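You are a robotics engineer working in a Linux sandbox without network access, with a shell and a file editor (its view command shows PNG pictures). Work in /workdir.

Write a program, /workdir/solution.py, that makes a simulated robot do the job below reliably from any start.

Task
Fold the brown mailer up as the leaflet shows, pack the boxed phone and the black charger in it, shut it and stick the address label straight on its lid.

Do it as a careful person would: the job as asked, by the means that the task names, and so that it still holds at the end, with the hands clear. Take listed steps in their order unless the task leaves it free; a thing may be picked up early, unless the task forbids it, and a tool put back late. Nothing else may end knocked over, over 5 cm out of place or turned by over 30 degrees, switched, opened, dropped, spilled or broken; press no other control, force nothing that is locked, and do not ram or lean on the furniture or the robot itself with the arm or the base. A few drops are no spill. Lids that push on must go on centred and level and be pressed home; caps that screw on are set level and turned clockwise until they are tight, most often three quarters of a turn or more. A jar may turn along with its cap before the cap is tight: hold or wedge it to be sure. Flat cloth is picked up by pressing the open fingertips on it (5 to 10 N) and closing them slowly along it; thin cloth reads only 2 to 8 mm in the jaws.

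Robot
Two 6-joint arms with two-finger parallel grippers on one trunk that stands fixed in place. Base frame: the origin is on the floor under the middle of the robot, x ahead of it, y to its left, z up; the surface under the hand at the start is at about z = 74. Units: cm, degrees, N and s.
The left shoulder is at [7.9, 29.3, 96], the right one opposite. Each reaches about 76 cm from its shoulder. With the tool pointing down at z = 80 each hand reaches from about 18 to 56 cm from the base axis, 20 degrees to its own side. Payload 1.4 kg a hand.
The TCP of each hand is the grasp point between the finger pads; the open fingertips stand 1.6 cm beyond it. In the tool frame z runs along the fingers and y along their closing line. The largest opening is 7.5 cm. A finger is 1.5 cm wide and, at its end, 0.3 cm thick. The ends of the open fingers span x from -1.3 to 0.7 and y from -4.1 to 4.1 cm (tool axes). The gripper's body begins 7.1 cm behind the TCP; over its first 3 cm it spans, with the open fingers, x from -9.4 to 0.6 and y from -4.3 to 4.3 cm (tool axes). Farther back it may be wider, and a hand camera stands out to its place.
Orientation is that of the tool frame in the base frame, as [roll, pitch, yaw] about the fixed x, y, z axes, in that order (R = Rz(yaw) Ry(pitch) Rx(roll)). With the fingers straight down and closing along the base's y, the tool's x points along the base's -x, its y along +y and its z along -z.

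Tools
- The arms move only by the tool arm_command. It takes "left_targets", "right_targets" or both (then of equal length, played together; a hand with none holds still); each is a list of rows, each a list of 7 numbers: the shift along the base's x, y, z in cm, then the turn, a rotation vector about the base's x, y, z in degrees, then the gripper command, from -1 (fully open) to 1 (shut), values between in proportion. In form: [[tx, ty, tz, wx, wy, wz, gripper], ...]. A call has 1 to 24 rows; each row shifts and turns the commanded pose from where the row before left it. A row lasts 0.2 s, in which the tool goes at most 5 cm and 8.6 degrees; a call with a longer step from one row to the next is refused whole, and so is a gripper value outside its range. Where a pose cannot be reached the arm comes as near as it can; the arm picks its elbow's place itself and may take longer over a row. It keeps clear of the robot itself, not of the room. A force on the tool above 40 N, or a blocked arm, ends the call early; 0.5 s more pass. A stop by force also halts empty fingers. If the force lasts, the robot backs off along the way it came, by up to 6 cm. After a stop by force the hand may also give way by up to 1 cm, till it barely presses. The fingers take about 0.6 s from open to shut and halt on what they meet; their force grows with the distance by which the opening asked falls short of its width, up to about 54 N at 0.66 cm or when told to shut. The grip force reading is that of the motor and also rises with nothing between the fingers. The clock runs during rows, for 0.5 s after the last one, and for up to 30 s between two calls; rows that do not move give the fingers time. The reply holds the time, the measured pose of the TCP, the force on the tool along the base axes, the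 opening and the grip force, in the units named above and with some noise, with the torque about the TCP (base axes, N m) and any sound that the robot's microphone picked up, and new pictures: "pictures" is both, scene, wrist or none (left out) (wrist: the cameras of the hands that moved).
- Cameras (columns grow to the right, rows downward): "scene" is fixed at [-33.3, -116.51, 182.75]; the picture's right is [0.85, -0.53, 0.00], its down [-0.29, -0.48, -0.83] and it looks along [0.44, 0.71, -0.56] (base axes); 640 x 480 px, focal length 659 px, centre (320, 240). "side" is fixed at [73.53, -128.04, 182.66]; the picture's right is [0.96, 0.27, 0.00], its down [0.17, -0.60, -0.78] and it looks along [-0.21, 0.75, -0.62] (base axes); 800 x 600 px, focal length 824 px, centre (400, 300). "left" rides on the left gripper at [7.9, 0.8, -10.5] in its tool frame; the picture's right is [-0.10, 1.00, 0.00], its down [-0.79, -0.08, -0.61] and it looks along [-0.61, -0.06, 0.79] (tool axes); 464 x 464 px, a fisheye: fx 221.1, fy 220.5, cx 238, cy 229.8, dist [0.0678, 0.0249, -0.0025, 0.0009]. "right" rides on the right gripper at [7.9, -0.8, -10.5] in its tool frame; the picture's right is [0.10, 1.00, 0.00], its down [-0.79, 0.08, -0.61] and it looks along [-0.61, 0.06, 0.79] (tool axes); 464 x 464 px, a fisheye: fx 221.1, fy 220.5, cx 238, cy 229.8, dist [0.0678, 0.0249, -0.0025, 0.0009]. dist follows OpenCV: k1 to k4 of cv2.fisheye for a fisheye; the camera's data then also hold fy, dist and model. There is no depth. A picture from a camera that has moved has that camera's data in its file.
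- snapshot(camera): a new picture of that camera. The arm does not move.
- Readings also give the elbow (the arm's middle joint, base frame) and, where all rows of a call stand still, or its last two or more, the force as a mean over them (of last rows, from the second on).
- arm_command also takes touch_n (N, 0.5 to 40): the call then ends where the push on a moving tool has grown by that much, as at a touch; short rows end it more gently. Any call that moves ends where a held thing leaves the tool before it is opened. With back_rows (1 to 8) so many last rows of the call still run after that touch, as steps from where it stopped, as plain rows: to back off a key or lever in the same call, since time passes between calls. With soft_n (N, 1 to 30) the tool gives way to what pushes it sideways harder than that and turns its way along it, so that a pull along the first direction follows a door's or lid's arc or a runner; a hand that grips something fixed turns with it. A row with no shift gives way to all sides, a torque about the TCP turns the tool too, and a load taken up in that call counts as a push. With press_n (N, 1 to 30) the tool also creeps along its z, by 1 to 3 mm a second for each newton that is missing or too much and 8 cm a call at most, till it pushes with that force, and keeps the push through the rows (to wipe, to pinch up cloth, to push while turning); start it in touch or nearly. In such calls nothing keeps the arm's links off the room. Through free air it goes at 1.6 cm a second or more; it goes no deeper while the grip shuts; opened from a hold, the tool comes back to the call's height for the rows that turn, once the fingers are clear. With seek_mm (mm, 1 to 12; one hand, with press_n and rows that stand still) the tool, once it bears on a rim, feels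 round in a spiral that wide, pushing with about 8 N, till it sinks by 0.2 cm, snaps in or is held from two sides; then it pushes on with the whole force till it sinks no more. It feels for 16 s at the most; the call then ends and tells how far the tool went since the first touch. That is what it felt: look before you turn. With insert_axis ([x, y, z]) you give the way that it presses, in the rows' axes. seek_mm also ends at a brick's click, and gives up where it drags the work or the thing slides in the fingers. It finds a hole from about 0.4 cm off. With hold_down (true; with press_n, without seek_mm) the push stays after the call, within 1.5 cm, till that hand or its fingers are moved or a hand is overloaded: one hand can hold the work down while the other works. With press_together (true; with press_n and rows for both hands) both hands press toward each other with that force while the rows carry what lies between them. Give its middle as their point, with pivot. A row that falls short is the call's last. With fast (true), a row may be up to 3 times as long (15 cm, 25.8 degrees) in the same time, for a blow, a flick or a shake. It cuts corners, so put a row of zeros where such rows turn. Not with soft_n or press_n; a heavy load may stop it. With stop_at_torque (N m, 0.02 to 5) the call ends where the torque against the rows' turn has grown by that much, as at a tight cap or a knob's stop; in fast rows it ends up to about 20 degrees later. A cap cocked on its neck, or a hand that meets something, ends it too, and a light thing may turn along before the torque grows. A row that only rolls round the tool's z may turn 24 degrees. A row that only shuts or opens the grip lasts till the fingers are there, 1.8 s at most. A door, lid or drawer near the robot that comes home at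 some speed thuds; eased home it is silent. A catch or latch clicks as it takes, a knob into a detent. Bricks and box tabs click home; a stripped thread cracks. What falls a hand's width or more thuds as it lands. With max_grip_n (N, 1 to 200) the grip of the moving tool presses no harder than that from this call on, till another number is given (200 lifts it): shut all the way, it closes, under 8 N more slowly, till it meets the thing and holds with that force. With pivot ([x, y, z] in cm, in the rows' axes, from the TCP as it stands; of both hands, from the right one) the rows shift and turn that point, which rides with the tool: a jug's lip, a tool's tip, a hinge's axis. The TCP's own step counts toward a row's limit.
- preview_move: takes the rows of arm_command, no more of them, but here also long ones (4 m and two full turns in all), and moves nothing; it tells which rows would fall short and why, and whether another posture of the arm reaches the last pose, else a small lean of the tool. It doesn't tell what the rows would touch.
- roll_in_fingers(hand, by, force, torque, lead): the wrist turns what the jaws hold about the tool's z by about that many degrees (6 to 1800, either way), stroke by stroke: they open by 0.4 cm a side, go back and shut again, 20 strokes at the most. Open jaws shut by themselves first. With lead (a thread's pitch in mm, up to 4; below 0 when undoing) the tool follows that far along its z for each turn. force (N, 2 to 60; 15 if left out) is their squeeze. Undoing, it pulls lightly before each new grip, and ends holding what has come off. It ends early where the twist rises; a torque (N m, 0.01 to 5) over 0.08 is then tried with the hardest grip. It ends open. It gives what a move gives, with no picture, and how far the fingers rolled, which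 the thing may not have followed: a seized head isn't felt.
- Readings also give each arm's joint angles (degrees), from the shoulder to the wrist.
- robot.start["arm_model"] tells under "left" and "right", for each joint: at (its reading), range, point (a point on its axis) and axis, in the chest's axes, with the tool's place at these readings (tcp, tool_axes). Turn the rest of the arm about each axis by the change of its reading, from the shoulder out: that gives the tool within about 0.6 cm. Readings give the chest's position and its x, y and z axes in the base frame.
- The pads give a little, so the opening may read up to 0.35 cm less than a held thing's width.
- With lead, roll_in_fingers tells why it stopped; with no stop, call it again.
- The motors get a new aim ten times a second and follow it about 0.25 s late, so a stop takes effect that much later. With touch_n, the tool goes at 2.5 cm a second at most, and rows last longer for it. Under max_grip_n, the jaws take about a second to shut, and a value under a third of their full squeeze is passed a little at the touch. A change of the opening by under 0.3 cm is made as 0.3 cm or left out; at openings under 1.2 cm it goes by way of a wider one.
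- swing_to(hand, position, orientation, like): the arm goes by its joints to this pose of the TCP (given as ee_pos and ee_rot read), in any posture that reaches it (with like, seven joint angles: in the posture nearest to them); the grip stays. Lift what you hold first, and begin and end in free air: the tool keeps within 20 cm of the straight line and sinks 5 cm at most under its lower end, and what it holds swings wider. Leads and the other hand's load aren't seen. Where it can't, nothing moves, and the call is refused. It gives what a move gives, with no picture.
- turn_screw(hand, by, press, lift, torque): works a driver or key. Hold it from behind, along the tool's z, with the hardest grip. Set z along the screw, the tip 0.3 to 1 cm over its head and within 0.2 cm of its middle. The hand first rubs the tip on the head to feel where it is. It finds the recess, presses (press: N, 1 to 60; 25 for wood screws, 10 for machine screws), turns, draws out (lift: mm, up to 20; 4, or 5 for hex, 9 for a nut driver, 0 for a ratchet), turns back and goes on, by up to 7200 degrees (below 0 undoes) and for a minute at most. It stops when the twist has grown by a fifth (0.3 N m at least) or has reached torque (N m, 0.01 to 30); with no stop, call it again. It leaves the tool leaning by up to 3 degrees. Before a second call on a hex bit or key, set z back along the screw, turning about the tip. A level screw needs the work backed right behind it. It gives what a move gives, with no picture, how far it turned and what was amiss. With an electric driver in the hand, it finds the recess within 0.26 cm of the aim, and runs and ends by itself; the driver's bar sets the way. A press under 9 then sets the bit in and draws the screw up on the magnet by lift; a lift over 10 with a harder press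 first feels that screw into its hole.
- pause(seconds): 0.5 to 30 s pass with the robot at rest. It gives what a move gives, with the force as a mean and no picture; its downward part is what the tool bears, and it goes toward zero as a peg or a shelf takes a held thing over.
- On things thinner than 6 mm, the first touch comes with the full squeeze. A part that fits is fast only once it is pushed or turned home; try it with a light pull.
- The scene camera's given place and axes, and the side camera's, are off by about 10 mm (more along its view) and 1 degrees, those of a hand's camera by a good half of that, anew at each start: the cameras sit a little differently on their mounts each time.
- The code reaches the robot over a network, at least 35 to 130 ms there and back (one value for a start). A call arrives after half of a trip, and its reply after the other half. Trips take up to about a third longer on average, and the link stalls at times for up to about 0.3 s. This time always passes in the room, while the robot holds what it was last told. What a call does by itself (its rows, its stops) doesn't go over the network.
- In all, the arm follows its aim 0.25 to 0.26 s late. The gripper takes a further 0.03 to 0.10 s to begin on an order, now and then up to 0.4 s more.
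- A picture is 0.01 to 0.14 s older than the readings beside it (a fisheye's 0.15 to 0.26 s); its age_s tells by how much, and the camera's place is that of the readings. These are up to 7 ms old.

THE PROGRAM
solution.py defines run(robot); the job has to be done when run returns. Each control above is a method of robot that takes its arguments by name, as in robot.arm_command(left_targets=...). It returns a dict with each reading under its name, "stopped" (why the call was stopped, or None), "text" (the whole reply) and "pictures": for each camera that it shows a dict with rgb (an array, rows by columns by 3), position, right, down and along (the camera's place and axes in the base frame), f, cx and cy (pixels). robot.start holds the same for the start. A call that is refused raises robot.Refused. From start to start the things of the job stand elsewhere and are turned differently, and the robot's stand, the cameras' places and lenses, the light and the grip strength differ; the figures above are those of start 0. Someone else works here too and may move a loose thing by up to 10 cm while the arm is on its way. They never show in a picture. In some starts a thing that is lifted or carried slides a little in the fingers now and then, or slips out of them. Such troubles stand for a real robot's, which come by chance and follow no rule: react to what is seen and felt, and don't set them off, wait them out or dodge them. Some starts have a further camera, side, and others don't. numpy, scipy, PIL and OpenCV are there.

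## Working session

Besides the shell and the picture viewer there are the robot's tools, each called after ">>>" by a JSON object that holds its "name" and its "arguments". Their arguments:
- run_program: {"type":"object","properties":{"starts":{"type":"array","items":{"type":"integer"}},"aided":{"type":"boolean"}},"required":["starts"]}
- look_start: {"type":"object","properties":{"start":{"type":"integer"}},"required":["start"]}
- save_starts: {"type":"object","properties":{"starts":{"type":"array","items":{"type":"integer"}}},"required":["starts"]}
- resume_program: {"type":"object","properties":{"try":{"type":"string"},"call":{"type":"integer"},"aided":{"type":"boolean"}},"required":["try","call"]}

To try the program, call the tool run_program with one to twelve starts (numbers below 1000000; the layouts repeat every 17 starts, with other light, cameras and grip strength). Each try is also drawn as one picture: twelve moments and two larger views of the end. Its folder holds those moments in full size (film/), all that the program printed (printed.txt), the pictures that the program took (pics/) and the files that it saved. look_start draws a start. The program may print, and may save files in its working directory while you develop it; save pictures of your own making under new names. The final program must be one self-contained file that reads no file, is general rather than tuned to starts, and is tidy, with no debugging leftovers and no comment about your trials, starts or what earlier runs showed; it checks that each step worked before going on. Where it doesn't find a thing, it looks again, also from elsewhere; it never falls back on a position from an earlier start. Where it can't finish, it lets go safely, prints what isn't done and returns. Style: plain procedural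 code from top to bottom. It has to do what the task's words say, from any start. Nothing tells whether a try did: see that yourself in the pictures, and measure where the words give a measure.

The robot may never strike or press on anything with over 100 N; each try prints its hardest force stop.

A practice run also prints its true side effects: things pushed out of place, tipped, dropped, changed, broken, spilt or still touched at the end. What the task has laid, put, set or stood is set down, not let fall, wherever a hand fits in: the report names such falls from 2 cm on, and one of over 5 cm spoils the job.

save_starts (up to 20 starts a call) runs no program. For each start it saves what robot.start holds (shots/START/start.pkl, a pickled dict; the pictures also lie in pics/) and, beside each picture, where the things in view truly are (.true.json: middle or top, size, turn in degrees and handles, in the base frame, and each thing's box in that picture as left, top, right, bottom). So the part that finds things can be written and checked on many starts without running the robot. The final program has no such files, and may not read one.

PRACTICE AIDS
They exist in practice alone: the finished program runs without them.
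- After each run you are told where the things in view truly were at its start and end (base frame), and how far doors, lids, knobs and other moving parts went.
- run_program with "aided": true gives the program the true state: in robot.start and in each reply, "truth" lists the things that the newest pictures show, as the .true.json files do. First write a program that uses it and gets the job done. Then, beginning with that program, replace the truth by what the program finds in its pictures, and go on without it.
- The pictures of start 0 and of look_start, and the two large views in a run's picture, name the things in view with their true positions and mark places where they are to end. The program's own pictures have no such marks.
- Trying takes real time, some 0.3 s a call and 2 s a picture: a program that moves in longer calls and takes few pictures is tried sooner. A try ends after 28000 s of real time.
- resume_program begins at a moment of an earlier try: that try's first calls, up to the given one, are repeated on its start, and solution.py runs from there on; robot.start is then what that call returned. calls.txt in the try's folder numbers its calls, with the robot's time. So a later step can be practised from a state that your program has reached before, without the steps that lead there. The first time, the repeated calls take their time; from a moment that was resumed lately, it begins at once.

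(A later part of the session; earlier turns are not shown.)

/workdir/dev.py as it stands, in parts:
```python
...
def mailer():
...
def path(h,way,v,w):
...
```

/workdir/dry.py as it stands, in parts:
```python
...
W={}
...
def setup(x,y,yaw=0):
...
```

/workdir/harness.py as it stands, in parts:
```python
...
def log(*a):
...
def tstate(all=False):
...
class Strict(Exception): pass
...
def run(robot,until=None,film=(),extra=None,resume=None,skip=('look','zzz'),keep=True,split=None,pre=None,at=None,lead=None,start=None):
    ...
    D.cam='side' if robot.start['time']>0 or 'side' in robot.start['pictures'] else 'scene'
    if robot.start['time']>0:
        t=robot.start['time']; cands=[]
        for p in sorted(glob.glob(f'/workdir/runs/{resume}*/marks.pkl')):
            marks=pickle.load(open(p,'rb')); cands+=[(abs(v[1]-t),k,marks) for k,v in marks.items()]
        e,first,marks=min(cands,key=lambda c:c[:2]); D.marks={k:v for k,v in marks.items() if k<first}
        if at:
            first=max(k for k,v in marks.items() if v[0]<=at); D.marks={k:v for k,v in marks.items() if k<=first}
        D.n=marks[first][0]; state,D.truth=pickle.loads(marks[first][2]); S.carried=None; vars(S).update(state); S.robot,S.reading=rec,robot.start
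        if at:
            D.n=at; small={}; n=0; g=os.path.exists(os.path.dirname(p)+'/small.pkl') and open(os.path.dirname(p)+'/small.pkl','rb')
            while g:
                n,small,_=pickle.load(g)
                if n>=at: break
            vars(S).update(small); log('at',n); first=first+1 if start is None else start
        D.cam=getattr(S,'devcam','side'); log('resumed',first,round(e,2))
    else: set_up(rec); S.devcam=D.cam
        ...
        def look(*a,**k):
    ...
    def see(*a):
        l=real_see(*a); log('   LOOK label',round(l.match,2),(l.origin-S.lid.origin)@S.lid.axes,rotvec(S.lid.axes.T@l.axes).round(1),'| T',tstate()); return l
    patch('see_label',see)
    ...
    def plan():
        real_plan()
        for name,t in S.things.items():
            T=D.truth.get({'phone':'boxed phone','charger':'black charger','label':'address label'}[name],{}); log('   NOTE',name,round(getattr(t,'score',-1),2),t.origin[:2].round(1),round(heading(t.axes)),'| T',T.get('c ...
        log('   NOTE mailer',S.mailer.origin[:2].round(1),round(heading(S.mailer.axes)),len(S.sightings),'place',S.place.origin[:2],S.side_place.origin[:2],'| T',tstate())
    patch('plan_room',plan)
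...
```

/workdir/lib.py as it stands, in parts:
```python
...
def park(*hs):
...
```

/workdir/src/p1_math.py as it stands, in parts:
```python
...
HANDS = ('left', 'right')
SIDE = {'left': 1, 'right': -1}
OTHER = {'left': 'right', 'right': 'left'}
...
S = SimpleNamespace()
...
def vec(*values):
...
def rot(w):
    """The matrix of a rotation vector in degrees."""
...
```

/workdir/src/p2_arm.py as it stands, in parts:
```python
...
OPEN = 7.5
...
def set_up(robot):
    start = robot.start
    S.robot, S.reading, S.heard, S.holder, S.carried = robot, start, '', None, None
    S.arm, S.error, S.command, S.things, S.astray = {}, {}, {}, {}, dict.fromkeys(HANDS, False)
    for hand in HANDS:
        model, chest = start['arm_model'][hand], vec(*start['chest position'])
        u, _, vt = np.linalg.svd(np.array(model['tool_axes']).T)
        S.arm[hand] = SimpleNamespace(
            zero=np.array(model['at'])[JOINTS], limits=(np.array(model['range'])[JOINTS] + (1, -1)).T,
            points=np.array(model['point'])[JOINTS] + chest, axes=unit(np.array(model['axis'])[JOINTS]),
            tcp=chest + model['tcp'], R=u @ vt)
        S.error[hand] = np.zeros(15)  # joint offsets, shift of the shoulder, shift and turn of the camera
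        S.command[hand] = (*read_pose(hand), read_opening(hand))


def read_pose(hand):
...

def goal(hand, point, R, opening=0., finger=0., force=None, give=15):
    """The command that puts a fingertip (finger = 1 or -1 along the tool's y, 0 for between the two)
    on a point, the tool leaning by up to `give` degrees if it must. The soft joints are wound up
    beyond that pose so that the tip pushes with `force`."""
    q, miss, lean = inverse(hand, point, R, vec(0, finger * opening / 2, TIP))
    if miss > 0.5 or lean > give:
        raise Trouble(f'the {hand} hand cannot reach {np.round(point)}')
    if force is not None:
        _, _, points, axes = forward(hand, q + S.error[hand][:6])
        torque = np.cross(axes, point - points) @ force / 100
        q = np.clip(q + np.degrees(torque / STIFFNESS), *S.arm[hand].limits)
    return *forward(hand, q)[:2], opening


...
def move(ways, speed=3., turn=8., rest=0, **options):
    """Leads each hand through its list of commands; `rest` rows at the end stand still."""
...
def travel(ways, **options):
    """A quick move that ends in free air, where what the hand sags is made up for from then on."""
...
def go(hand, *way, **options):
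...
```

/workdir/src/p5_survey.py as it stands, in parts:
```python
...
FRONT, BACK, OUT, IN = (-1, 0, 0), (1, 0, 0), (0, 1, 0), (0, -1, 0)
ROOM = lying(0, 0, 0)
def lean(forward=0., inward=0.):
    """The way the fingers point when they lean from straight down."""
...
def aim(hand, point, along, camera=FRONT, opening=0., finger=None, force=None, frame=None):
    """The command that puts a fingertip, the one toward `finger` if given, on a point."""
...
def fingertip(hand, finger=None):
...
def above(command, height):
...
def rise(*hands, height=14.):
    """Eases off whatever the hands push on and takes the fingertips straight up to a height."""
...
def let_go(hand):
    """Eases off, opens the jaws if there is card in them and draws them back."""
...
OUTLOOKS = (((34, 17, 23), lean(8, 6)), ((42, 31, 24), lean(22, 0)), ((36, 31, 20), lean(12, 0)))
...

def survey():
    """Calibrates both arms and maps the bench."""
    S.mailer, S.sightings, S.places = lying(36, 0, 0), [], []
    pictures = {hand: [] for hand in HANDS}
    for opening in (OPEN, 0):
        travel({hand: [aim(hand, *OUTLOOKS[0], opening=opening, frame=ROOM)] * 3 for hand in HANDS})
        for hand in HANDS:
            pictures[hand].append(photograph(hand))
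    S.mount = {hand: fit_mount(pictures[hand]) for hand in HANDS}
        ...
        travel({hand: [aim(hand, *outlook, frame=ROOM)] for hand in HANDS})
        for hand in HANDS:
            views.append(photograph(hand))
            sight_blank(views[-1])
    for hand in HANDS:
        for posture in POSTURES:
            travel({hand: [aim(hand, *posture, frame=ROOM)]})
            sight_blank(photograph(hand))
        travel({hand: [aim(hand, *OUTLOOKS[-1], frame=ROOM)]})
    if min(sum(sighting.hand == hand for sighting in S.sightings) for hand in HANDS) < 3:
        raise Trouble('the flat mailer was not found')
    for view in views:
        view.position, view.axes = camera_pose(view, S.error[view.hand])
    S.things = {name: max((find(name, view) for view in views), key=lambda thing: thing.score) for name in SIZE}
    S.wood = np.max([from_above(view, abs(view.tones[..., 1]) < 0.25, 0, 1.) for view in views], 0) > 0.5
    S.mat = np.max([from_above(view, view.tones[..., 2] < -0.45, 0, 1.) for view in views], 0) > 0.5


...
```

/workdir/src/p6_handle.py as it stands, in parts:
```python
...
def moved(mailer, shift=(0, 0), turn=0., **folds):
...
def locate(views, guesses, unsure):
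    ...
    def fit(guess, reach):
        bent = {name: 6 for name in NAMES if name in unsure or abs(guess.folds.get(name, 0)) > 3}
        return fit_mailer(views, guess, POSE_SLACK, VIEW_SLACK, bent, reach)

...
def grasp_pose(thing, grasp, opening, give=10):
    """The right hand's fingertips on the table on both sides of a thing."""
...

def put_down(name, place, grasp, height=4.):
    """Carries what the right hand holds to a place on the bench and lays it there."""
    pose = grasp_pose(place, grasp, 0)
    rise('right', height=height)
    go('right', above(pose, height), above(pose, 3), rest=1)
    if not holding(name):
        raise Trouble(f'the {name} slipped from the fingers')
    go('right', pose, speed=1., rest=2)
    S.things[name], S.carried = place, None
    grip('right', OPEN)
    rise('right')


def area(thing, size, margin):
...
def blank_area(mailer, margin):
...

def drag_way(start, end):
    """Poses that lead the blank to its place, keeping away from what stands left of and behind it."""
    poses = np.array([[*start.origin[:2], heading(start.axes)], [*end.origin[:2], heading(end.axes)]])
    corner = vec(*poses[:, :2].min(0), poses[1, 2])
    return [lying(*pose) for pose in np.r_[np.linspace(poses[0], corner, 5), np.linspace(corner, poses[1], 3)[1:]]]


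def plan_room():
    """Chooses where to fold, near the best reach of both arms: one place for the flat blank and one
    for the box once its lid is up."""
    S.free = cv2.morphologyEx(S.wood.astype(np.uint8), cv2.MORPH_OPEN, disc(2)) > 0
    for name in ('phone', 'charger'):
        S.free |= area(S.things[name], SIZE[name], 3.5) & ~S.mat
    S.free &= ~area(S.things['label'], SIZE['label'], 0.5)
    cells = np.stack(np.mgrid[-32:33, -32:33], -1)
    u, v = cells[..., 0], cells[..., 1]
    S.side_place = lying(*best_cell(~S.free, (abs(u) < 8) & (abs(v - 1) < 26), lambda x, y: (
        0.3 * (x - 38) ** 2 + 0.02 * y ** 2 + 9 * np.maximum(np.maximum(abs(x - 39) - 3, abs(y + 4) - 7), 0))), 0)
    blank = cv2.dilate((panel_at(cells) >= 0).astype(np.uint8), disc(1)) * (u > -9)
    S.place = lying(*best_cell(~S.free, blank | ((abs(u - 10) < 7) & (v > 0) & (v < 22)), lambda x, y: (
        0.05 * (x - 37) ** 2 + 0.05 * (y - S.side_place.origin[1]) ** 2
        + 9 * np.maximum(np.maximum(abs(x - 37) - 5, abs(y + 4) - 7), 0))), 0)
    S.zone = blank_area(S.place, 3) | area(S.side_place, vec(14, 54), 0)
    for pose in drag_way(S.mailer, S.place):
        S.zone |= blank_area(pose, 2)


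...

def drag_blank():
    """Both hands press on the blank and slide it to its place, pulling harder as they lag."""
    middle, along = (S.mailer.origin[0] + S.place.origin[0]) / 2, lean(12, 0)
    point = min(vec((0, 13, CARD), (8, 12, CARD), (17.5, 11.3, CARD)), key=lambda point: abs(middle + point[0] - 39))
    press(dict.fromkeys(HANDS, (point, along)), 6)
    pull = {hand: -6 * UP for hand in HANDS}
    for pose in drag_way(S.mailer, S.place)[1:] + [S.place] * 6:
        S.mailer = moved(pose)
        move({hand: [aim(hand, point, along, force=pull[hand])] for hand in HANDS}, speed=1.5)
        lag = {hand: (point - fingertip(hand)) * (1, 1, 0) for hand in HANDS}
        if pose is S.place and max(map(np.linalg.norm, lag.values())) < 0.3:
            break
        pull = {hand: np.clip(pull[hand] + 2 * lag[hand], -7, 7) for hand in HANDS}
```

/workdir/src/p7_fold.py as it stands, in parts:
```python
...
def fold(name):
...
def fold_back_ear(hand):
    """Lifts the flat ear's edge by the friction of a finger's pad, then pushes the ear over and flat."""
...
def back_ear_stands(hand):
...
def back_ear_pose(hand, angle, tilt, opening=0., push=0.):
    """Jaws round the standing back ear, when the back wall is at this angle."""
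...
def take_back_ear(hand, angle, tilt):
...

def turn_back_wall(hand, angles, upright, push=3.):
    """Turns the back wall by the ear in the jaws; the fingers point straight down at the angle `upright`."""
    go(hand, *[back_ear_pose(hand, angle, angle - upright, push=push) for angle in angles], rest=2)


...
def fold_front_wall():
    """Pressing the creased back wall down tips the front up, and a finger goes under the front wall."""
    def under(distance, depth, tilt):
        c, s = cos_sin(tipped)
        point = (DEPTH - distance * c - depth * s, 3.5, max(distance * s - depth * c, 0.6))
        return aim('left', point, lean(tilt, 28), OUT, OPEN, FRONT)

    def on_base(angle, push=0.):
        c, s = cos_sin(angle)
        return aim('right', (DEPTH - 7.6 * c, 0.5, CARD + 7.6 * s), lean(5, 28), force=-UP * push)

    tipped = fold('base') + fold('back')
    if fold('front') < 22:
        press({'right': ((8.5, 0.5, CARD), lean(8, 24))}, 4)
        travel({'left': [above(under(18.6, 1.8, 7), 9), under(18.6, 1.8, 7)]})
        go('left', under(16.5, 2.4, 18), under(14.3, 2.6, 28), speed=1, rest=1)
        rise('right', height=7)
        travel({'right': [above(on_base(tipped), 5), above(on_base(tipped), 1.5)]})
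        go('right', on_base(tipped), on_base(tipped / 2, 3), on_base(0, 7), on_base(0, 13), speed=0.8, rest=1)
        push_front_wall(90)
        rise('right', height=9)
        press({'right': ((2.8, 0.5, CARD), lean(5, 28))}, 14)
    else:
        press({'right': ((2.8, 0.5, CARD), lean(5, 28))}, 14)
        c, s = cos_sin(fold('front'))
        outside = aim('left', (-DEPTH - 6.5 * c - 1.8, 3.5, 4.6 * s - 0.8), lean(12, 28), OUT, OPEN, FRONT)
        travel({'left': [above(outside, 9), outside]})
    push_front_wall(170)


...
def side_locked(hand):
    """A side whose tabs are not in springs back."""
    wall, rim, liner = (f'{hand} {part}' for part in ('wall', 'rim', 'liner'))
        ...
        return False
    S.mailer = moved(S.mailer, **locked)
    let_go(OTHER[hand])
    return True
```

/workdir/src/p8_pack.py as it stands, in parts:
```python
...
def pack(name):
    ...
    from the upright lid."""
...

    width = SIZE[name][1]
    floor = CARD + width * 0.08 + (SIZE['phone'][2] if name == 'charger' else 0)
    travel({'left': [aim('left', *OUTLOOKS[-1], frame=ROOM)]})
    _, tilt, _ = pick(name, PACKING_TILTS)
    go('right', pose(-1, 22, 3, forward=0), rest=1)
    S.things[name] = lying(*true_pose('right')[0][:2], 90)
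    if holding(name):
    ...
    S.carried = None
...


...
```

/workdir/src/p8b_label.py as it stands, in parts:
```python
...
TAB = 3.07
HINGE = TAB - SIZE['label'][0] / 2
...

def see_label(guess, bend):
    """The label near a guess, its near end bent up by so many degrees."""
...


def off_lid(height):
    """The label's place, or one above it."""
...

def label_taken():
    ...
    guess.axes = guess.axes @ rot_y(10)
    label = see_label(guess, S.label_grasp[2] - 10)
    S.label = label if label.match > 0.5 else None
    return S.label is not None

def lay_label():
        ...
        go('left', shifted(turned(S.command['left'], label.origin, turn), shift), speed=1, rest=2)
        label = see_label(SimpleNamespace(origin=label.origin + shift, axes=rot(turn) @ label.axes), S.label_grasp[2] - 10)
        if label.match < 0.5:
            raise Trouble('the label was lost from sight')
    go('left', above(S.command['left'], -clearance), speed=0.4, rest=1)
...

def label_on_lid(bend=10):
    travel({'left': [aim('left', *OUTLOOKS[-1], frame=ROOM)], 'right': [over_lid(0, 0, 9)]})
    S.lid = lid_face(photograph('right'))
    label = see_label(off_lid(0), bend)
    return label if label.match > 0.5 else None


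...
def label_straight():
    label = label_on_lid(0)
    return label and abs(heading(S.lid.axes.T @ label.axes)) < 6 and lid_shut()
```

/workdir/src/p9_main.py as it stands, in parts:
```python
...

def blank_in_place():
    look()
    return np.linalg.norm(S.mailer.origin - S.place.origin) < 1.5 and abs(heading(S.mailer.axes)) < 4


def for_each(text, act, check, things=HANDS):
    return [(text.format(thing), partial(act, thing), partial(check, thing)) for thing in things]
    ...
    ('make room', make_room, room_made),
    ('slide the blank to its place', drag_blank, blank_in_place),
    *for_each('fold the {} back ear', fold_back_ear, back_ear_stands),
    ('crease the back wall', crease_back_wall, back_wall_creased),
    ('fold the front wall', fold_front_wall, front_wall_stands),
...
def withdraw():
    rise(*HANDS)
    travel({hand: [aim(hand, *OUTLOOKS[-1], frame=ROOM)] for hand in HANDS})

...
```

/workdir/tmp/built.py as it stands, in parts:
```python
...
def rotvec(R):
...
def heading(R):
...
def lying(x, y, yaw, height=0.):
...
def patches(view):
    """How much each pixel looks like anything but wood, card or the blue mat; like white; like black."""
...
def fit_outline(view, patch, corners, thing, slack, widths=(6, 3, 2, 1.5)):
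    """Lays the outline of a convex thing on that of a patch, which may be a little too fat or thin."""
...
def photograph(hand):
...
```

```bash
cd /workdir; cat src/p3_see.py
```

```text
from p2_arm import *


# ---------------------------------------------------------------- cameras

def project(view, points):
    """Pixels of points given in the base frame."""
    X = (points - view.position) @ view.axes
    radius = np.hypot(X[..., 0], X[..., 1]) + 1e-9
    angle = np.minimum(np.arctan2(radius, X[..., 2]), 1.4)
    bent = angle * np.polyval(view.lens, angle ** 2)
    return view.centre + view.focal * X[..., :2] * (bent / radius)[..., None]


def rays(view, pixels):
    xy = (np.asarray(pixels, float) - view.centre) / view.focal
    bent = np.linalg.norm(xy, axis=-1, keepdims=True) + 1e-9
    angle = bent
    for _ in range(12):
        angle = bent / np.polyval(view.lens, angle ** 2)
    return np.concatenate([np.sin(angle) * xy / bent, np.cos(angle)], -1) @ view.axes.T


def sample(image, pixels):
    flat = pixels.reshape(len(pixels), -1, 2).astype(np.float32)
    values = cv2.remap(image, flat[..., 0], flat[..., 1], cv2.INTER_LINEAR)
    return values.reshape(pixels.shape[:-1] + image.shape[2:])


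def disc(radius):
    return cv2.getStructuringElement(cv2.MORPH_ELLIPSE, (2 * radius + 1,) * 2)


def ramp(x, low, high):
    return np.clip((x - low) / (high - low), 0, 1)


def table_grid(height, cell):
    """Points over the bench; rows run along x and columns along y."""
    xs, ys = np.arange(0, 100, cell), np.arange(-75, 75, cell)
    return np.stack(np.broadcast_arrays(xs[:, None], ys[None], TABLE + height), -1)


def make_view(picture):
    """A hand camera's picture as brightness, brownness and greenness against the bench's wood, all
    logarithmic. `open` is where the hand itself is not; `clear` leaves out other dark things too."""
    u, _, vt = np.linalg.svd(np.array([picture['right'], picture['down'], picture['along']]).T)
    view = SimpleNamespace(
        position=vec(*picture['position']), axes=u @ vt, centre=vec(picture['cx'], picture['cy']),
        focal=vec(picture['f'], picture['fy']), lens=[*picture['dist'][::-1], 1])
    log = np.log(cv2.GaussianBlur(picture['rgb'].astype(np.float32), (0, 0), 0.7) + 4)
    tones = np.dstack([log.mean(2), log[..., 0] - log[..., 2], log[..., 1] - log[..., 2]])
    smooth = cv2.GaussianBlur(tones, (0, 0), 1.5)
    view.open = np.zeros(log.shape[:2], np.float32)
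    cv2.circle(view.open[4:-4, 4:-4], np.round(view.centre - 4).astype(int), round(1.22 * picture['f']), 1, -1)
    pixels = project(view, table_grid(0, 1.)[20:70, 35:125])
    bench = sample(smooth, pixels)[sample(view.open, pixels) > 0.9]
    bench = bench[bench[:, 0] > np.percentile(bench[:, 0], 90) - 0.7]
    wood = np.median(bench[abs(bench[:, 1] - np.percentile(bench[:, 1], 80)) < 0.08], 0)
    view.tones, smooth = tones - wood, smooth - wood
    dark = ((smooth[..., 0] < -0.55) & (smooth[..., 1] < -0.35)).astype(np.uint8)
    view.clear = view.open * (1 - cv2.dilate(cv2.morphologyEx(dark, cv2.MORPH_OPEN, disc(3)), disc(3)))
    return view


# ---------------------------------------------------------------- the mailer's shape
# Mailer frame: origin on the table under the middle of the base, u toward the lid, v to the left.
# The base and the back wall both hinge on the crease between them, which stays on the table.

CARD = 0.3
DEPTH, WIDTH, HEIGHT = 5.39, 9.83, 6.48
EAR_V, WING_V, LID_LENGTH = 9.5, 8.68, 10.52
LID_U = DEPTH + HEIGHT


def symmetric(half, flip):
    return half + [(flip[0] * u, flip[1] * v) for u, v in half[::-1]]


def mailer_panels():
    """name: (parent, direction from the crease outward, distance of the crease, outline)."""
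    about_u, about_v = (1, -1), (-1, 1)
    ear = [(5.7, EAR_V), (5.7, 14.2), (6.1, 14.6), (10.1, 14.6), (11.55, 12.1), (11.7, EAR_V)]
    wing = [(12.2, WING_V), (12.45, 10.0), (13.35, 11.5), (14.7, 12.9), (16.5, 14.27), (19.75, 14.27),
            (21.7, WING_V)]
    panels = {
        'base': (None, (-1, 0), -DEPTH, symmetric([(-DEPTH, WIDTH), (DEPTH, WIDTH)], about_u)),
        'front': ('base', (-1, 0), DEPTH, symmetric(
            [(-DEPTH, EAR_V), (-LID_U, EAR_V), (-LID_U, 1.1), (-11.1, 0.8), (-10.8, 0.01)], about_u)),
        'back': (None, (1, 0), DEPTH, symmetric([(DEPTH, EAR_V), (LID_U, EAR_V)], about_u)),
        'lid': ('back', (1, 0), LID_U, symmetric([(LID_U, WING_V), (22.39, WING_V)], about_u)),
        'flap': ('lid', (1, 0), 22.39, symmetric([(22.39, 8.3), (27.0, 8.15), (27.9, 7.6), (28.25, 6.7)], about_u)),
    }
    for hand, side in SIDE.items():
        for name, parent, crease, outline in (
                ('front ear', 'front', EAR_V, [(-u, v) for u, v in ear]),
                ('back ear', 'back', EAR_V, ear),
                ('wing', 'lid', WING_V, wing),
                ('wall', 'base', WIDTH, symmetric([(DEPTH, WIDTH), (DEPTH, 16.33)], about_v)),
                ('rim', hand + ' wall', 16.33, symmetric([(5.0, 16.33), (5.0, 17.0)], about_v)),
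                ('liner', hand + ' rim', 17.0, symmetric([(5.0, 17.0), (4.75, 23.42)], about_v))):
            panels[f'{hand} {name}'] = (parent, (0, side), crease, [(u, side * v) for u, v in outline])
    return panels


PANELS = mailer_panels()
NAMES = list(PANELS)


def hangs_on(name, ancestor):
    return name is not None and (name == ancestor or hangs_on(PANELS[name][0], ancestor))


CARRIED = {ancestor: np.array([hangs_on(name, ancestor) for name in NAMES]) for ancestor in NAMES}


def panel_map():
    """Which panel lies where in the flat blank, 20 cells to the cm; -1 where there is none."""
    cells = np.full((1200, 1200), -1, np.int16)
    for index, (_, _, _, outline) in enumerate(PANELS.values()):
        cv2.fillPoly(cells, [np.round((np.array(outline)[:, ::-1] + 30) * 320).astype(np.int32)], index, shift=4)
    return cells


PANEL_MAP = panel_map()


def panel_at(flat):
    cell = np.clip(np.round((flat[..., :2] + 30) * 20), 0, 1199).astype(int)
    return PANEL_MAP[cell[..., 0], cell[..., 1]]


def mailer_edges():
    """Short pieces of all edges: (panel, middle, half tangent, outward normal, is a crease)."""
    def on_crease(index, point):
        _, out, crease, _ = PANELS[NAMES[index]]
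        return index >= 0 and abs(point[:2] @ out - crease) < 0.01

    pieces = []
    for index, (_, _, _, outline) in enumerate(PANELS.values()):
        corners = np.c_[outline, np.zeros(len(outline))]
        for a, b in zip(corners, np.roll(corners, -1, 0)):
            count = int(round(np.linalg.norm(b - a) / 1.3))
            out = unit(np.cross(b - a, UP)) * np.sign(cv2.contourArea(corners[:, :2].astype(np.float32), True))
            for k in range(count):
                middle = a + (b - a) * (k + 0.5) / count
                if on_crease(index, middle) or not on_crease(panel_at(middle + 0.1 * out), middle):
                    pieces.append((index, middle, (b - a) / count / 2, out, on_crease(index, middle)))
    for u in (-3.4, -2.3, 2.3, 3.4):
        for v, out in ((8.9, 1), (9.45, -1), (-8.9, -1), (-9.45, 1)):
            pieces.append((0, vec(u, v, 0), vec(0.5, 0, 0), vec(0, out, 0), False))
    return [np.array(column) for column in zip(*pieces)]


EDGES = mailer_edges()


def panel_frames(origin, axes, folds):
    """Turn and shift that take each panel from the flat blank to its place."""
    frames = {None: (axes, origin + axes[:, 2] * CARD / 2)}
    for name, (parent, out, crease, _) in PANELS.items():
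        R, t = frames[parent]
        out = vec(*out, 0)
        turn = rot(vec(out[1], -out[0], 0) * folds.get(name, 0))
        frames[name] = (R @ turn, t + R @ (out - turn @ out) * crease)
    return np.array([frames[n][0] for n in NAMES]), np.array([frames[n][1] for n in NAMES])


def placed_edges(origin, axes, folds, eye):
    """The pieces of the mailer's edges that show from a point: (panel, middle, half tangent, normal)."""
    R, t = panel_frames(origin, axes, folds)
    panel, middle, half, out, crease = EDGES
    middle, half, out = (np.einsum('nij,nj->ni', R[panel], x) for x in (middle, half, out))
    middle = middle + t[panel]
    sight = unit(eye - middle)
    facing = np.sum(sight * R[panel, :, 2], 1)
    lift = R[panel, :, 2] * (np.sign(facing) * CARD / 2)[:, None]
    folded = np.array([abs(folds.get(name, 0)) > 45 for name in NAMES])[panel]
    near = ~crease | folded
    far = ~crease & (np.sum(sight * out, 1) > 0.25)
    pick = np.r_[np.flatnonzero(near), np.flatnonzero(far)]
    points = np.r_[(middle + lift * ~crease[:, None])[near], (middle - lift)[far]]
    local, eyes = np.einsum('pnj,pji->pni', points - t[:, None], R), np.einsum('pj,pji->pi', eye - t, R)[:, None]
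    share = local[..., 2] / (local[..., 2] - eyes[..., 2] + 1e-9)
    hidden = (panel_at(local + share[..., None] * (eyes - local)) == np.arange(len(NAMES))[:, None])
    hidden &= (share > 0) & (share < 1) & (abs(local[..., 2]) > 0.2)
    shown = ~hidden.any(0)
    return panel[pick][shown], points[shown], half[pick][shown], out[pick][shown]


# ---------------------------------------------------------------- fitting edges

CHANCE = 0.35  # an edge backed less than this counts against a guess


def edge_marks(view, points, halves, reach, patch=None):
    """Where the picture has edges across each piece, up to `reach` pixels off. Given the image of
    a patch, only where that ends, to the left of the pieces."""
    pixels = project(view, points)
    along = project(view, points + halves) - pixels
    normals = unit(along[:, ::-1] * (1, -1))
    steps = np.arange(-reach - 2, reach + 3)
    grid = (pixels[:, None, None] + normals[:, None, None] * steps[:, None, None]
            + along[:, None, None] * np.linspace(-0.8, 0.8, 5)[:, None])
    profile = sample(view.tones if patch is None else patch, grid).mean(2)
    fall = profile[:, :-2] - profile[:, 2:]
    slope = np.hypot(0.5 * fall[..., 0], 0.9 * fall[..., 1]) if patch is None else np.maximum(0.15 * fall, 0)
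    before, here, after = slope[:, :-2], slope[:, 1:-1], slope[:, 2:]
    clear = sample(view.clear if patch is None else view.open, grid[:, 2:-2, 2]) > 0.5
    strength = np.where((here > before) & (here >= after) & clear, here ** 2 / (here ** 2 + 0.03 ** 2), 0)
    offsets = steps[2:-2] + np.clip((after - before) / (4 * here - 2 * before - 2 * after + 1e-9), -0.5, 0.5)
    weight = clear[:, reach] * np.clip(np.linalg.norm(along, axis=1) / 2 - 0.2, 0, 1)
    return normals, offsets, strength * weight[:, None] ** 0.5, weight


def pose_jacobian(view, points, normals, pivot):
    """How far each piece moves across itself, in pixels, per cm of shift and degree of turn."""
    pixels = project(view, points)
    shift = np.stack([np.sum((project(view, points + 0.01 * e) - pixels) * normals, 1) * 100 for e in np.eye(3)], 1)
    return np.c_[shift, np.radians(np.cross(points - pivot, shift))]


def pull_to_edges(J, offsets, strength, information, gap, widths):
    """The step that best lays the pieces on edges, given a prior that is `gap` away."""
    step = np.zeros(J.shape[1])
    for width in widths:
        weight = strength * np.exp(-0.5 * ((offsets - (J @ step)[:, None]) / width) ** 2)
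        total = weight.sum(1)
        aim = (weight * offsets).sum(1) / (total + 1e-9)
        trust = total / (total + 0.2) / (2 * width) ** 2
        firmness = (J.T * trust) @ J + information
        step = np.linalg.solve(firmness, (J.T * trust) @ aim + information @ gap)
    return step, firmness


def support(offsets, strength, width=1.0):
    return (strength * np.exp(-0.5 * (offsets / width) ** 2)).max(1)


def fit_mailer(views, mailer, pose_slack, camera_slack, fold_slack=None, reach=14):
    """Lays the mailer's edges on those in the pictures. The slacks say how far its pose, each
    camera's pose and the named folds may be off. Returns the mailer and the adjusted views."""
    fold_slack = fold_slack or {}
    free = 6 + len(fold_slack)
    information = np.diag(np.r_[pose_slack, list(fold_slack.values()), np.tile(camera_slack, len(views))] ** -2.)
    views = [SimpleNamespace(**vars(view)) for view in views]
    origin, axes, folds = mailer.origin, mailer.axes, dict(mailer.folds)
    total = np.zeros(len(information))
    for width, last in ((reach / 2.2, reach / 6), (reach / 5, 1.1), (1.3, 0.8), (0.8, 0.8)):
        R, t = panel_frames(origin, axes, folds)
        blocks = []
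        for k, view in enumerate(views):
            panel, points, halves, _ = placed_edges(origin, axes, folds, view.position)
            normals, offsets, strength, weight = edge_marks(view, points, halves, int(2.2 * width + 1.5))
            J = np.zeros((len(points), len(total)))
            J[:, :6] = pose_jacobian(view, points, normals, origin)
            J[:, free + 6 * k:free + 6 * k + 6] = -pose_jacobian(view, points, normals, view.position)
            for column, name in enumerate(fold_slack, 6):
                index, (out_u, out_v), crease = NAMES.index(name), *PANELS[name][1:3]
                hinge, axis = t[index] + R[index] @ vec(out_u, out_v, 0) * crease, R[index] @ vec(out_v, -out_u, 0)
                J[:, column] = np.radians(np.sum(np.cross(axis, points - hinge) * J[:, :3], 1)) * CARRIED[name][panel]
            blocks.append((J, offsets, strength, weight))
        J, offsets, strength, weight = map(np.concatenate, zip(*blocks))
        step, firmness = pull_to_edges(J, offsets, strength, information, -total, np.geomspace(width, last, 6))
        total += step
        origin, axes = origin + step[:3], rot(step[3:6]) @ axes
        for name, change in zip(fold_slack, step[6:]):
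            folds[name] = folds.get(name, 0) + change
        for view, change in zip(views, step[free:].reshape(-1, 6)):
            view.position, view.axes = view.position + change[:3], rot(change[3:]) @ view.axes
    backing = support(offsets, strength)
    return SimpleNamespace(
        origin=origin, axes=axes, folds=folds, firmness=firmness, score=weight @ (backing - CHANCE),
        match=weight @ backing / (weight.sum() + 1e-9), seen=weight.sum()), views
```

```bash
cd /workdir; python - <<'E'
import re
def sub(f,a,b,n=1):
    s=open(f).read(); assert s.count(a)>=1,(f,a); open(f,'w').write(s.replace(a,b) if n==0 else s.replace(a,b,n))
f='src/p7_fold.py'
sub(f,'''    def under(distance, depth, tilt):
''','''    def under(distance, depth, tilt, push=0.):
''')
sub(f,'''lean(tilt, 28), OUT, OPEN, FRONT)

    def on_base''','''lean(tilt, 28), OUT, OPEN, FRONT, vec(push, 0, push))

    def on_base''')
sub(f,'''        go('right', on_base(tipped), on_base(tipped / 2, 3), on_base(0, 7), on_base(0, 13), speed=0.8, rest=1)
''','''        for share, push, backing in ((0.8, 1, 1), (0.5, 4, 2.5), (0.2, 7, 3.5), (0, 13, 4)):
            move({'right': [on_base(tipped * share, push)], 'left': [under(14.3, 2.6, 28, backing)]}, speed=0.6)
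''')
sub(f,'''def turn_back_wall(''','''def slide_blank(hand):
    """Takes the blank by a standing ear and slides it to its place."""
    take_back_ear(hand, fold('back'), 14)
    way = []
    for pose in slide_way(S.mailer, S.place):
        S.mailer = moved(pose, **S.mailer.folds)
        way.append(back_ear_pose(hand, fold('back'), 14, push=0.5))
    go(hand, *way, speed=1.5, turn=3, rest=2)
    let_go(hand)


def blank_in_place():
    look()
    return np.linalg.norm(S.mailer.origin - S.place.origin) < 1.5 and abs(heading(S.mailer.axes)) < 4


def turn_back_wall(''')
sub(f,'''    S.mailer = moved(S.mailer, **locked)
''','''    S.mailer = moved(S.mailer, **locked)
    S.locked |= {name for name in locked if hand in name}
''')
f='src/p2_arm.py'
sub(f,'''S.holder, S.carried = robot, start, '', None, None''','''S.holder, S.carried, S.locked = robot, start, '', None, None, set()''')
f='src/p6_handle.py'
sub(f,'''for name in NAMES if name in unsure or abs(guess.folds.get(name, 0)) > 3}''','''for name in NAMES if name in unsure or abs(guess.folds.get(name, 0)) > 3 and name not in S.locked}''')
s=open(f).read(); i=s.index('\n\ndef drag_blank'); s=s[:i].replace('drag_way','slide_way'); open(f,'w').write(s)
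sub(f,'''def put_down(name, place, grasp, height=4.):
    """Carries what the right hand holds to a place on the bench and lays it there."""
    pose = grasp_pose(place, grasp, 0)
    rise('right', height=height)
    go('right', above(pose, height), above(pose, 3), rest=1)
''','''def carry(pose, height=4.):
    """Takes the right hand's load to above a pose on the bench, just high enough to clear what lies there."""
    go('right', above(S.command['right'], max(height - fingertip('right')[2], 0)), speed=1.5, rest=2)
    sag = S.command['right'][0][2] - read_pose('right')[0][2]
    go('right', above(pose, height + sag), rest=1)


def put_down(name, place, grasp, height=4.):
    pose = grasp_pose(place, grasp, 0)
    carry(pose, height)
    go('right', above(pose, 3), rest=1)
''')
f='src/p8_pack.py'
sub(f,'''    go('right', pose(-1, 22, 3, forward=0), rest=1)
''','''    carry(pose(-1, 22, 0, forward=0))
''')
f='src/p8b_label.py'
s=open(f).read(); i=s.index('def see_label'); j=s.index('def off_lid')
s=s[:i]+'''def see_label(guess, bends):
    """The label near a guess, or None; its near end is bent up by one of the bends, in degrees."""
    view, (length, width, _), fits = photograph('right'), SIZE['label'], []
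    white = patches(view)[1]
    for (c, s), u, v in product(map(cos_sin, bends), (0, -1, 1), (0, -1.2, 1.2)):
        corners = np.array([(x, y, z) for y in (-width / 2, width / 2)
                            for x, z in ((HINGE - TAB * c, TAB * s), (HINGE, 0), (length / 2, 0))])
        start = SimpleNamespace(origin=guess.origin + guess.axes @ (u, v, 0), axes=guess.axes)
        fits.append(fit_outline(view, white, corners, start, vec(1, 1, 0.7, 4, 6, 5)))
    return max((fit for fit in fits if fit.match > 0.42), key=lambda fit: fit.match, default=None)


def see_held_label(guess):
    return see_label(guess, S.label_grasp[2] - vec(0, 10, 20))


'''+s[j:]
open(f,'w').write(s)
sub(f,'''    label = see_label(guess, S.label_grasp[2] - 10)
    S.label = label if label.match > 0.5 else None
''','''    S.label = see_held_label(guess)
''')
sub(f,'''        label = see_label(SimpleNamespace(origin=label.origin + shift, axes=rot(turn) @ label.axes), S.label_grasp[2] - 10)
        if label.match < 0.5:
''','''        label = see_held_label(SimpleNamespace(origin=label.origin + shift, axes=rot(turn) @ label.axes))
        if label is None:
''')
sub(f,'''def label_on_lid(bend=10):''','''def label_on_lid():''')
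sub(f,'''    label = see_label(off_lid(0), bend)
    return label if label.match > 0.5 else None
''','''    return see_label(off_lid(0), (0, 12, 24))
''')
sub(f,'label_on_lid(0)','label_on_lid()')
f='src/p9_main.py'
sub(f,'''def blank_in_place():
    look()
    return np.linalg.norm(S.mailer.origin - S.place.origin) < 1.5 and abs(heading(S.mailer.axes)) < 4


''','')
sub(f,'''    ('slide the blank to its place', drag_blank, blank_in_place),
    *for_each('fold the {} back ear', fold_back_ear, back_ear_stands),
''','''    ('fold a back ear', lambda: fold_back_ear(S.first), lambda: back_ear_stands(S.first)),
    ('slide the blank to its place', lambda: slide_blank(S.first), blank_in_place),
    ('fold the other back ear', lambda: fold_back_ear(OTHER[S.first]), lambda: back_ear_stands(OTHER[S.first])),
''')
sub('harness.py',"l=real_see(*a); log('   LOOK label',round(l.match,2),(l.origin-S.lid.origin)@S.lid.axes,rotvec(S.lid.axes.T@l.axes).round(1),'| T',tstate()); return l","l=real_see(*a); log('   LOOK label',*((round(l.match,2),(l.origin-S.lid.origin)@S.lid.axes,rotvec(S.lid.axes.T@l.axes).round(1)) if l else ['none']),'| T',tstate()); return l")
sub('harness.py',"S.carried=None; vars","S.carried=None; S.locked=set(); vars")
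E
cat > tmp/dry9.py <<'E'
import sys; sys.path.insert(0,'/workdir')
from dry import *
L=[(36.8,4.6,23),(42.8,-1.6,-23),(29.8,4.7,-3),(29.4,2.7,-12),(25.9,9.7,-20),(27.6,.3,28),(24.9,-1.6,8),(28.9,8.1,19),(47,-.7,-24),(25.6,4.2,5),(28.7,-14.6,5),(45.9,8.8,-17),(25.9,6.7,-15),(29.6,-7.1,5),(43.2,16.4,24),(33,4.4,8),(44.3,3.3,-32)]
L+=[(47,10,30),(47,-14,-30),(47,-14,30),(47,16,-30),(25,-14,-30),(25,16,30),(47,0,0),(25,0,-30)]
for i,a in enumerate(L):
  for hand in sys.argv[1:]:
    f=setup(*a); S.place=lying(37,0,0); t=''
    try: fold_back_ear(hand); slide_blank(hand)
    except Trouble as e: t='TROUBLE '+str(e)
    print(i,a,hand,t,'; '.join(f'{k[0].split(":")[1]} {k[1]} {v}' for k,v in W.items() if v>2 or 'lean' not in k[1])[:230])
E
python tmp/dry9.py right left
```

```text
0 (36.8, 4.6, 23) right  
0 (36.8, 4.6, 23) left  63 arms 2.4; 64 arms 2.3
1 (42.8, -1.6, -23) right  17 l rowreach 2.3
1 (42.8, -1.6, -23) left  18 l rowreach 4.1; 27 l lean 2.9; 33 l lean 2.5
2 (29.8, 4.7, -3) right  
2 (29.8, 4.7, -3) left  
3 (29.4, 2.7, -12) right  
3 (29.4, 2.7, -12) left  
4 (25.9, 9.7, -20) right  20 stand 8.0; 21 stand 4.0; 27 stand 4.0; 32 stand 6.0
4 (25.9, 9.7, -20) left  17 stand 2.0; 63 arms 1.4
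5 (27.6, 0.3, 28) right  
5 (27.6, 0.3, 28) left  20 stand 8.0; 21 stand 4.0; 27 stand 6.0; 32 stand 8.0
6 (24.9, -1.6, 8) right  
6 (24.9, -1.6, 8) left  
7 (28.9, 8.1, 19) right  
7 (28.9, 8.1, 19) left  63 arms 5.1; 64 arms 4.4
8 (47, -0.7, -24) right  17 l lean 4.7; 17 l rowreach 5.4
8 (47, -0.7, -24) left  18 l lean 8.7; 18 l rowreach 4.0; 20 l lean 8.7; 21 l lean 8.3; 25 l lean 8.6; 27 l lean 11.8; 28 l lean 10.6; 31 l lean 9.2; 32 l lean 7.4; 33 l lean 10.6; 49 l rowreach 3.1; 45 l lean 7.8
9 (25.6, 4.2, 5) right  
9 (25.6, 4.2, 5) left  
10 (28.7, -14.6, 5) right  17 arms 1.5; 63 arms 5.3; 63 hands 0.1; 64 hands 0.4; 64 arms 5.5
10 (28.7, -14.6, 5) left  
11 (45.9, 8.8, -17) right  
11 (45.9, 8.8, -17) left  18 l rowreach 2.1; 27 l lean 2.4; 63 arms 0.6; 64 arms 0.6
12 (25.9, 6.7, -15) right  20 stand 2.0; 32 stand 2.0
12 (25.9, 6.7, -15) left  
13 (29.6, -7.1, 5) right  
13 (29.6, -7.1, 5) left  
14 (43.2, 16.4, 24) right TROUBLE the right hand cannot reach [56.  6. 74.] 18 r lean 15.0; 18 r rowreach 2.7; 20 r lean 15.0; 21 r lean 13.0
14 (43.2, 16.4, 24) left TROUBLE the right hand cannot reach [53. 14. 74.] 17 r lean 14.6
15 (33, 4.4, 8) right  
15 (33, 4.4, 8) left  
16 (44.3, 3.3, -32) right  17 l rowreach 4.4
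16 (44.3, 3.3, -32) left  18 l lean 6.4; 18 l rowreach 4.2; 20 l lean 6.4; 21 l lean 5.5; 25 l lean 4.2; 27 l lean 11.5; 28 l lean 9.9; 31 l lean 6.9; 33 l lean 6.8
17 (47, 10, 30) right TROUBLE the right hand cannot reach [62.  0. 74.] 18 r lean 18.1
17 (47, 10, 30) left TROUBLE the right hand cannot reach [57.  9. 74.] 17 r lean 15.4
18 (47, -14, -30) right TROUBLE the left hand cannot reach [ 57. -13.  74.] 17 l lean 18.3
18 (47, -14, -30) left TROUBLE the left hand cannot reach [62. -4. 74.] 18 l lean 24.7
19 (47, -14, 30) right TROUBLE the right hand cannot reach [ 62. -24.  79.] 18 r lean 7.9; 18 r rowreach 4.2; 20 r lean 7.9; 21 r lean 6.5; 25 r lean 4.3; 27 r lean 15.2
19 (47, -14, 30) left  17 r rowreach 2.3; 25 l lean 6.2
20 (47, 16, -30) right  25 r lean 8.9; 49 r rowreach 3.2; 45 r lean 2.6
20 (47, 16, -30) left TROUBLE the left hand cannot reach [62. 26. 79.] 17 r rowreach 4.4; 18 l lean 7.8; 18 l rowreach 4.2; 20 l lean 7.8; 21 l lean 6.3; 25 l lean 4.0; 27 l lean 13.2
21 (25, -14, -30) right  17 arms 5.8; 17 hands 2.6; 18 r upperarm 0.6; 20 stand 14.0; 21 stand 12.0; 27 stand 8.0; 27 r upperarm 0.4; 32 stand 12.0; 63 arms 6.7; 63 hands 3.6; 64 hands 4.6; 64 arms 7.2
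21 (25, -14, -30) left  17 stand 10.0
22 (25, 16, 30) right  17 stand 10.0
22 (25, 16, 30) left  17 arms 7.5; 17 hands 2.6; 18 arms 1.0; 18 l upperarm 1.4; 20 stand 14.0; 21 stand 12.0; 27 stand 8.0; 27 l upperarm 0.6; 32 stand 12.0; 63 arms 8.8; 63 hands 5.8; 64 hands 5.6; 64 arms 7.9
23 (47, 0, 0) right  
23 (47, 0, 0) left  
24 (25, 0, -30) right  20 stand 14.0; 21 stand 12.0; 27 stand 8.0; 32 stand 12.0
24 (25, 0, -30) left  17 stand 10.0
```

```bash
cd /workdir; python - <<'E'
def sub(f,a,b,n=1):
    s=open(f).read(); assert s.count(a)>=1,(f,a); open(f,'w').write(s.replace(a,b) if n==0 else s.replace(a,b,n))
sub('src/p2_arm.py','force=None, give=15','force=None, give=22')
f='src/p6_handle.py'
sub(f,'''def plan_room():
''','''def beside_ear(hand):
    """The patch of the bench over which a hand works on its back ear."""
    return moved(S.mailer, (S.mailer.axes @ (8, 16 * SIDE[hand], 0))[:2])


def ear_trouble(hand):
    """How ill a back ear lies for its arm: too far, too near or by the feeder. The right one is preferred."""
    place = beside_ear(hand).origin[:2]
    reach, room = (np.linalg.norm(place - point[:2]) for point in (S.arm[hand].points[0], S.things['label'].origin))
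    return max(reach - 48, 0) + max(32 - place[0], 0) + 3 * max(18 - room, 0) + SIDE[hand]


def plan_room():
''')
sub(f,'''    S.zone = blank_area(S.place, 3) | area(S.side_place, vec(14, 54), 0)
''','''    S.first = min(HANDS, key=ear_trouble)
    S.zone = blank_area(S.place, 3) | area(S.side_place, vec(14, 54), 0) | area(beside_ear(S.first), vec(10, 8), 0)
''')
sub('src/p7_fold.py','''    take_back_ear(hand, fold('back'), 14)
''','''    park(OTHER[hand])
    take_back_ear(hand, fold('back'), 14)
''')
sub('src/p5_survey.py','''def survey():''','''def park(*hands):
    travel({hand: [aim(hand, *OUTLOOKS[-1], frame=ROOM)] for hand in hands})


def survey():''')
sub('src/p5_survey.py','''        travel({hand: [aim(hand, *OUTLOOKS[-1], frame=ROOM)]})
''','''        park(hand)
''')
sub('src/p8_pack.py',"travel({'left': [aim('left', *OUTLOOKS[-1], frame=ROOM)]})","park('left')")
sub('src/p9_main.py',"travel({hand: [aim(hand, *OUTLOOKS[-1], frame=ROOM)] for hand in HANDS})","park(*HANDS)")
sub('harness.py',"'place',S.place.origin[:2]","S.first,'place',S.place.origin[:2]")
E
cat > tmp/dry9.py <<'E'
import sys; sys.path.insert(0,'/workdir')
from dry import *
L=[(36.8,4.6,23),(42.8,-1.6,-23),(29.8,4.7,-3),(29.4,2.7,-12),(25.9,9.7,-20),(27.6,.3,28),(24.9,-1.6,8),(28.9,8.1,19),(47,-.7,-24),(25.6,4.2,5),(28.7,-14.6,5),(45.9,8.8,-17),(25.9,6.7,-15),(29.6,-7.1,5),(43.2,16.4,24),(33,4.4,8),(44.3,3.3,-32)]
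B=[(35,45),(58,30),(40,27),(50,33),(46,38),(37,39),(44,31),(35,44),(57,34),(48,38),(32,34),(57,44),(40,47),(50,30),(36,49),(44,27),(36,36)]+[(40,55)]*9
L+=[(47,10,30),(47,-14,-30),(47,-14,30),(47,16,-30),(25,-14,-30),(25,16,30),(47,0,0),(25,0,-30)]
for i,a in enumerate(L):
    f=setup(*a); S.place=lying(37,0,0); t=''; S.things={'label':lying(*B[i],0)}; hand=min(HANDS,key=ear_trouble); c=[round(ear_trouble(h),1) for h in HANDS]
    try: fold_back_ear(hand); look(); slide_blank(hand)
    except Trouble as e: t='TROUBLE '+str(e)
    print(i,a,hand,c,t,'; '.join(f'{k[0].split(":")[1]} {k[1]} {v}' for k,v in W.items() if v>2 or 'lean' not in k[1])[:230])
E
python tmp/dry9.py; python - <<'E'
import sys; sys.path.insert(0,'/workdir')
from dry import *
setup(36,0); print(S.arm['left'].points[0])
E
cat > solution.py <<'E'
import sys; sys.path.insert(0,'/workdir')
import harness
from harness import *
def run(robot): harness.run(robot, film=(6,), resume='108_start59', until=6)
E
```

```text
0 (36.8, 4.6, 23) left [1, 1.0]  
1 (42.8, -1.6, -23) right [7.3, -1]  17 l rowreach 2.3; 63 l rowreach 3.7
2 (29.8, 4.7, -3) right [34.4, -1]  
3 (29.4, 2.7, -12) right [1, -1]  
4 (25.9, 9.7, -20) left [2.5, 3.1]  17 stand 2.0
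5 (27.6, 0.3, 28) right [5.8, -1]  
6 (24.9, -1.6, 8) right [2.4, -1]  
7 (28.9, 8.1, 19) right [1.7, -1]  
8 (47, -0.7, -24) right [11.2, -1]  17 l lean 4.7; 17 l rowreach 5.4; 63 l rowreach 7.5
9 (25.6, 4.2, 5) right [1, -1]  
10 (28.7, -14.6, 5) right [1, -1]  17 arms 1.5
11 (45.9, 8.8, -17) right [5.9, -1]  
12 (25.9, 6.7, -15) left [1, 1.5]  
13 (29.6, -7.1, 5) right [1, -1]  
14 (43.2, 16.4, 24) left [4.7, 12.9] TROUBLE the right hand cannot reach [53. 14. 74.] 17 r lean 14.6
15 (33, 4.4, 8) right [31.8, -1]  
16 (44.3, 3.3, -32) right [9.3, -1]  17 l rowreach 4.4; 63 l rowreach 6.0
17 (47, 10, 30) left [1, 14.5] TROUBLE the right hand cannot reach [57.  9. 74.] 17 r lean 15.4
18 (47, -14, -30) right [18.6, -1] TROUBLE the left hand cannot reach [ 57. -13.  74.] 17 l lean 18.3
19 (47, -14, 30) left [1, 7.3]  17 r rowreach 2.3; 25 l lean 6.2; 63 r rowreach 10.6
20 (47, 16, -30) right [9.1, -0.1]  25 r lean 8.9; 63 l rowreach 11.3; 49 r rowreach 3.2; 45 r lean 2.6
21 (25, -14, -30) left [1.2, 7.1]  17 stand 10.0
22 (25, 16, 30) right [9.1, 0.6]  17 stand 10.0
23 (47, 0, 0) right [4.0, 2.0]  
24 (25, 0, -30) left [1, 7.1]  17 stand 10.0
[ 5.98 30.02 91.93]
```

>>> {"name": "resume_program", "arguments": {"try": "108_start59", "call": 154, "aided": true}}

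```text
start 59: the program ran to its end; ended at 259 s after 57 calls; force stops 1, the hardest at 40 N; side effects: parcel is still touched; parcel front is still touched; picture: runs/110_start59/film.png
truly, at the start (base frame, cm): brown mailer middle [47.0, -0.7, 74.1], turned -114.0 degrees; boxed phone middle [48.9, -31.3, 74.8], turned 134.0 degrees; brown mailer inside top [47.4, -0.9, 74.3], turned -114.0 degrees; black charger middle [36.2, -33.8, 75.0], turned -5.0 degrees; address label middle [57.0, 34.0, 81.5], turned -124.0 degrees; brown mailer right front ear middle [34.3, -8.0, 74.1], turned to -0.0 degrees (shut 90.0, open 0.0); brown mailer right inner wall middle [38.6, -19.1, 74.1], turned to 0.0 degrees (shut 90.0, open 0.0); brown mailer right wall top middle [40.1, -15.9, 74.1], turned to 0.0 degrees (shut 90.0, open 0.0); brown mailer right outer wall middle [41.6, -12.7, 74.1], turned to -0.0 degrees (shut 90.0, open 0.0); brown mailer right back ear middle [49.8, -15.1, 74.1], turned to 0.0 degrees (shut 90.0, open 0.0); brown mailer front wall middle [39.1, 2.8, 74.1], turned to 0.0 degrees (shut 90.0, open 0.0); brown mailer back wall middle [54.9, -4.3, 74.1], turned to -0.0 degrees (shut 90.0, open 0.0); brown mailer right lid wing middle [58.0, -17.9, 74.1], turned to 0.0 degrees (shut 90.0, open 0.0); brown mailer left front ear middle [44.1, 13.6, 74.1], turned to -0.0 degrees (shut 90.0, open 0.0); brown mailer lid middle [62.6, -7.8, 74.1], turned to -0.0 degrees (shut 90.0, open 0.0); label feeder middle [60.1, 32.0, 77.7], turned -124.0 degrees
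truly, at the end (base frame, cm): brown mailer middle [39.8, 1.1, 74.1], turned -94.0 degrees; boxed phone middle [48.9, -31.3, 74.8], turned 134.0 degrees; brown mailer inside top [40.2, 1.1, 74.3], turned -94.0 degrees; black charger middle [36.2, -33.8, 75.0], turned -5.0 degrees; address label middle [57.0, 34.0, 81.5], turned -124.0 degrees; brown mailer front wall middle [36.5, 1.3, 76.6], turned to 130.2 degrees (shut 90.0, open 0.0); brown mailer back wall middle [48.3, 0.5, 75.2], turned to 18.8 degrees (shut 90.0, open 0.0); brown mailer left front ear middle [37.3, 13.2, 76.5], turned to -0.7 degrees (shut 90.0, open 0.0); brown mailer left back ear middle [48.1, 9.9, 77.4], turned to 92.5 degrees (shut 90.0, open 0.0); brown mailer left outer wall middle [40.8, 14.2, 74.2], turned to 0.0 degrees (shut 90.0, open 0.0); brown mailer right back ear middle [46.7, -8.9, 77.4], turned to 90.1 degrees (shut 90.0, open 0.0); brown mailer right front ear middle [35.6, -10.5, 76.5], turned to -0.7 degrees (shut 90.0, open 0.0); brown mailer right outer wall middle [38.9, -12.0, 74.2], turned to 0.2 degrees (shut 90.0, open 0.0); brown mailer left wall top middle [41.0, 17.7, 74.2], turned to 0.7 degrees (shut 90.0, open 0.0); brown mailer lid middle [56.3, -0.1, 77.9], turned to 0.1 degrees (shut 90.0, open 0.0); brown mailer right wall top middle [38.6, -15.5, 74.2], turned to 0.2 degrees (shut 90.0, open 0.0)
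truly, parts that move: brown mailer right front ear turns from 90 (shut) to 0 (open) degrees: -0 at the start, -0.7 to -0 on the way, -0.7 at the end; brown mailer right inner wall turns from 90 (shut) to 0 (open) degrees: 0 at the start, 0 to 0 on the way, -0 at the end; brown mailer right wall top turns from 90 (shut) to 0 (open) degrees: 0 at the start, 0 to 0.3 on the way, 0.2 at the end; brown mailer right outer wall turns from 90 (shut) to 0 (open) degrees: -0 at the start, -0 to 1.3 on the way, 0.2 at the end; brown mailer right back ear turns from 90 (shut) to 0 (open) degrees: 0 at the start, 0 to 90.1 on the way, 90.1 at the end; brown mailer front wall turns from 90 (shut) to 0 (open) degrees: 0 at the start, 0 to 134.6 on the way, 130.2 at the end; brown mailer back wall turns from 90 (shut) to 0 (open) degrees: -0 at the start, -0 to 20.4 on the way, 18.8 at the end; brown mailer right lid wing turns from 90 (shut) to 0 (open) degrees: 0 at the start, 0 to 0.1 on the way, 0.1 at the end
Trouble trying to fold the front wall: stopped in row 2 (right hand): the force on the tool passed its limit at 40 N (the readings are from after the stop); the commanded pose is now the measured one
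TROUBLE fold the front wall strict
end fold the front wall M(39.8,1.1,-4,t0) bw=19 fw=130 lbe=92 rbe=90
```

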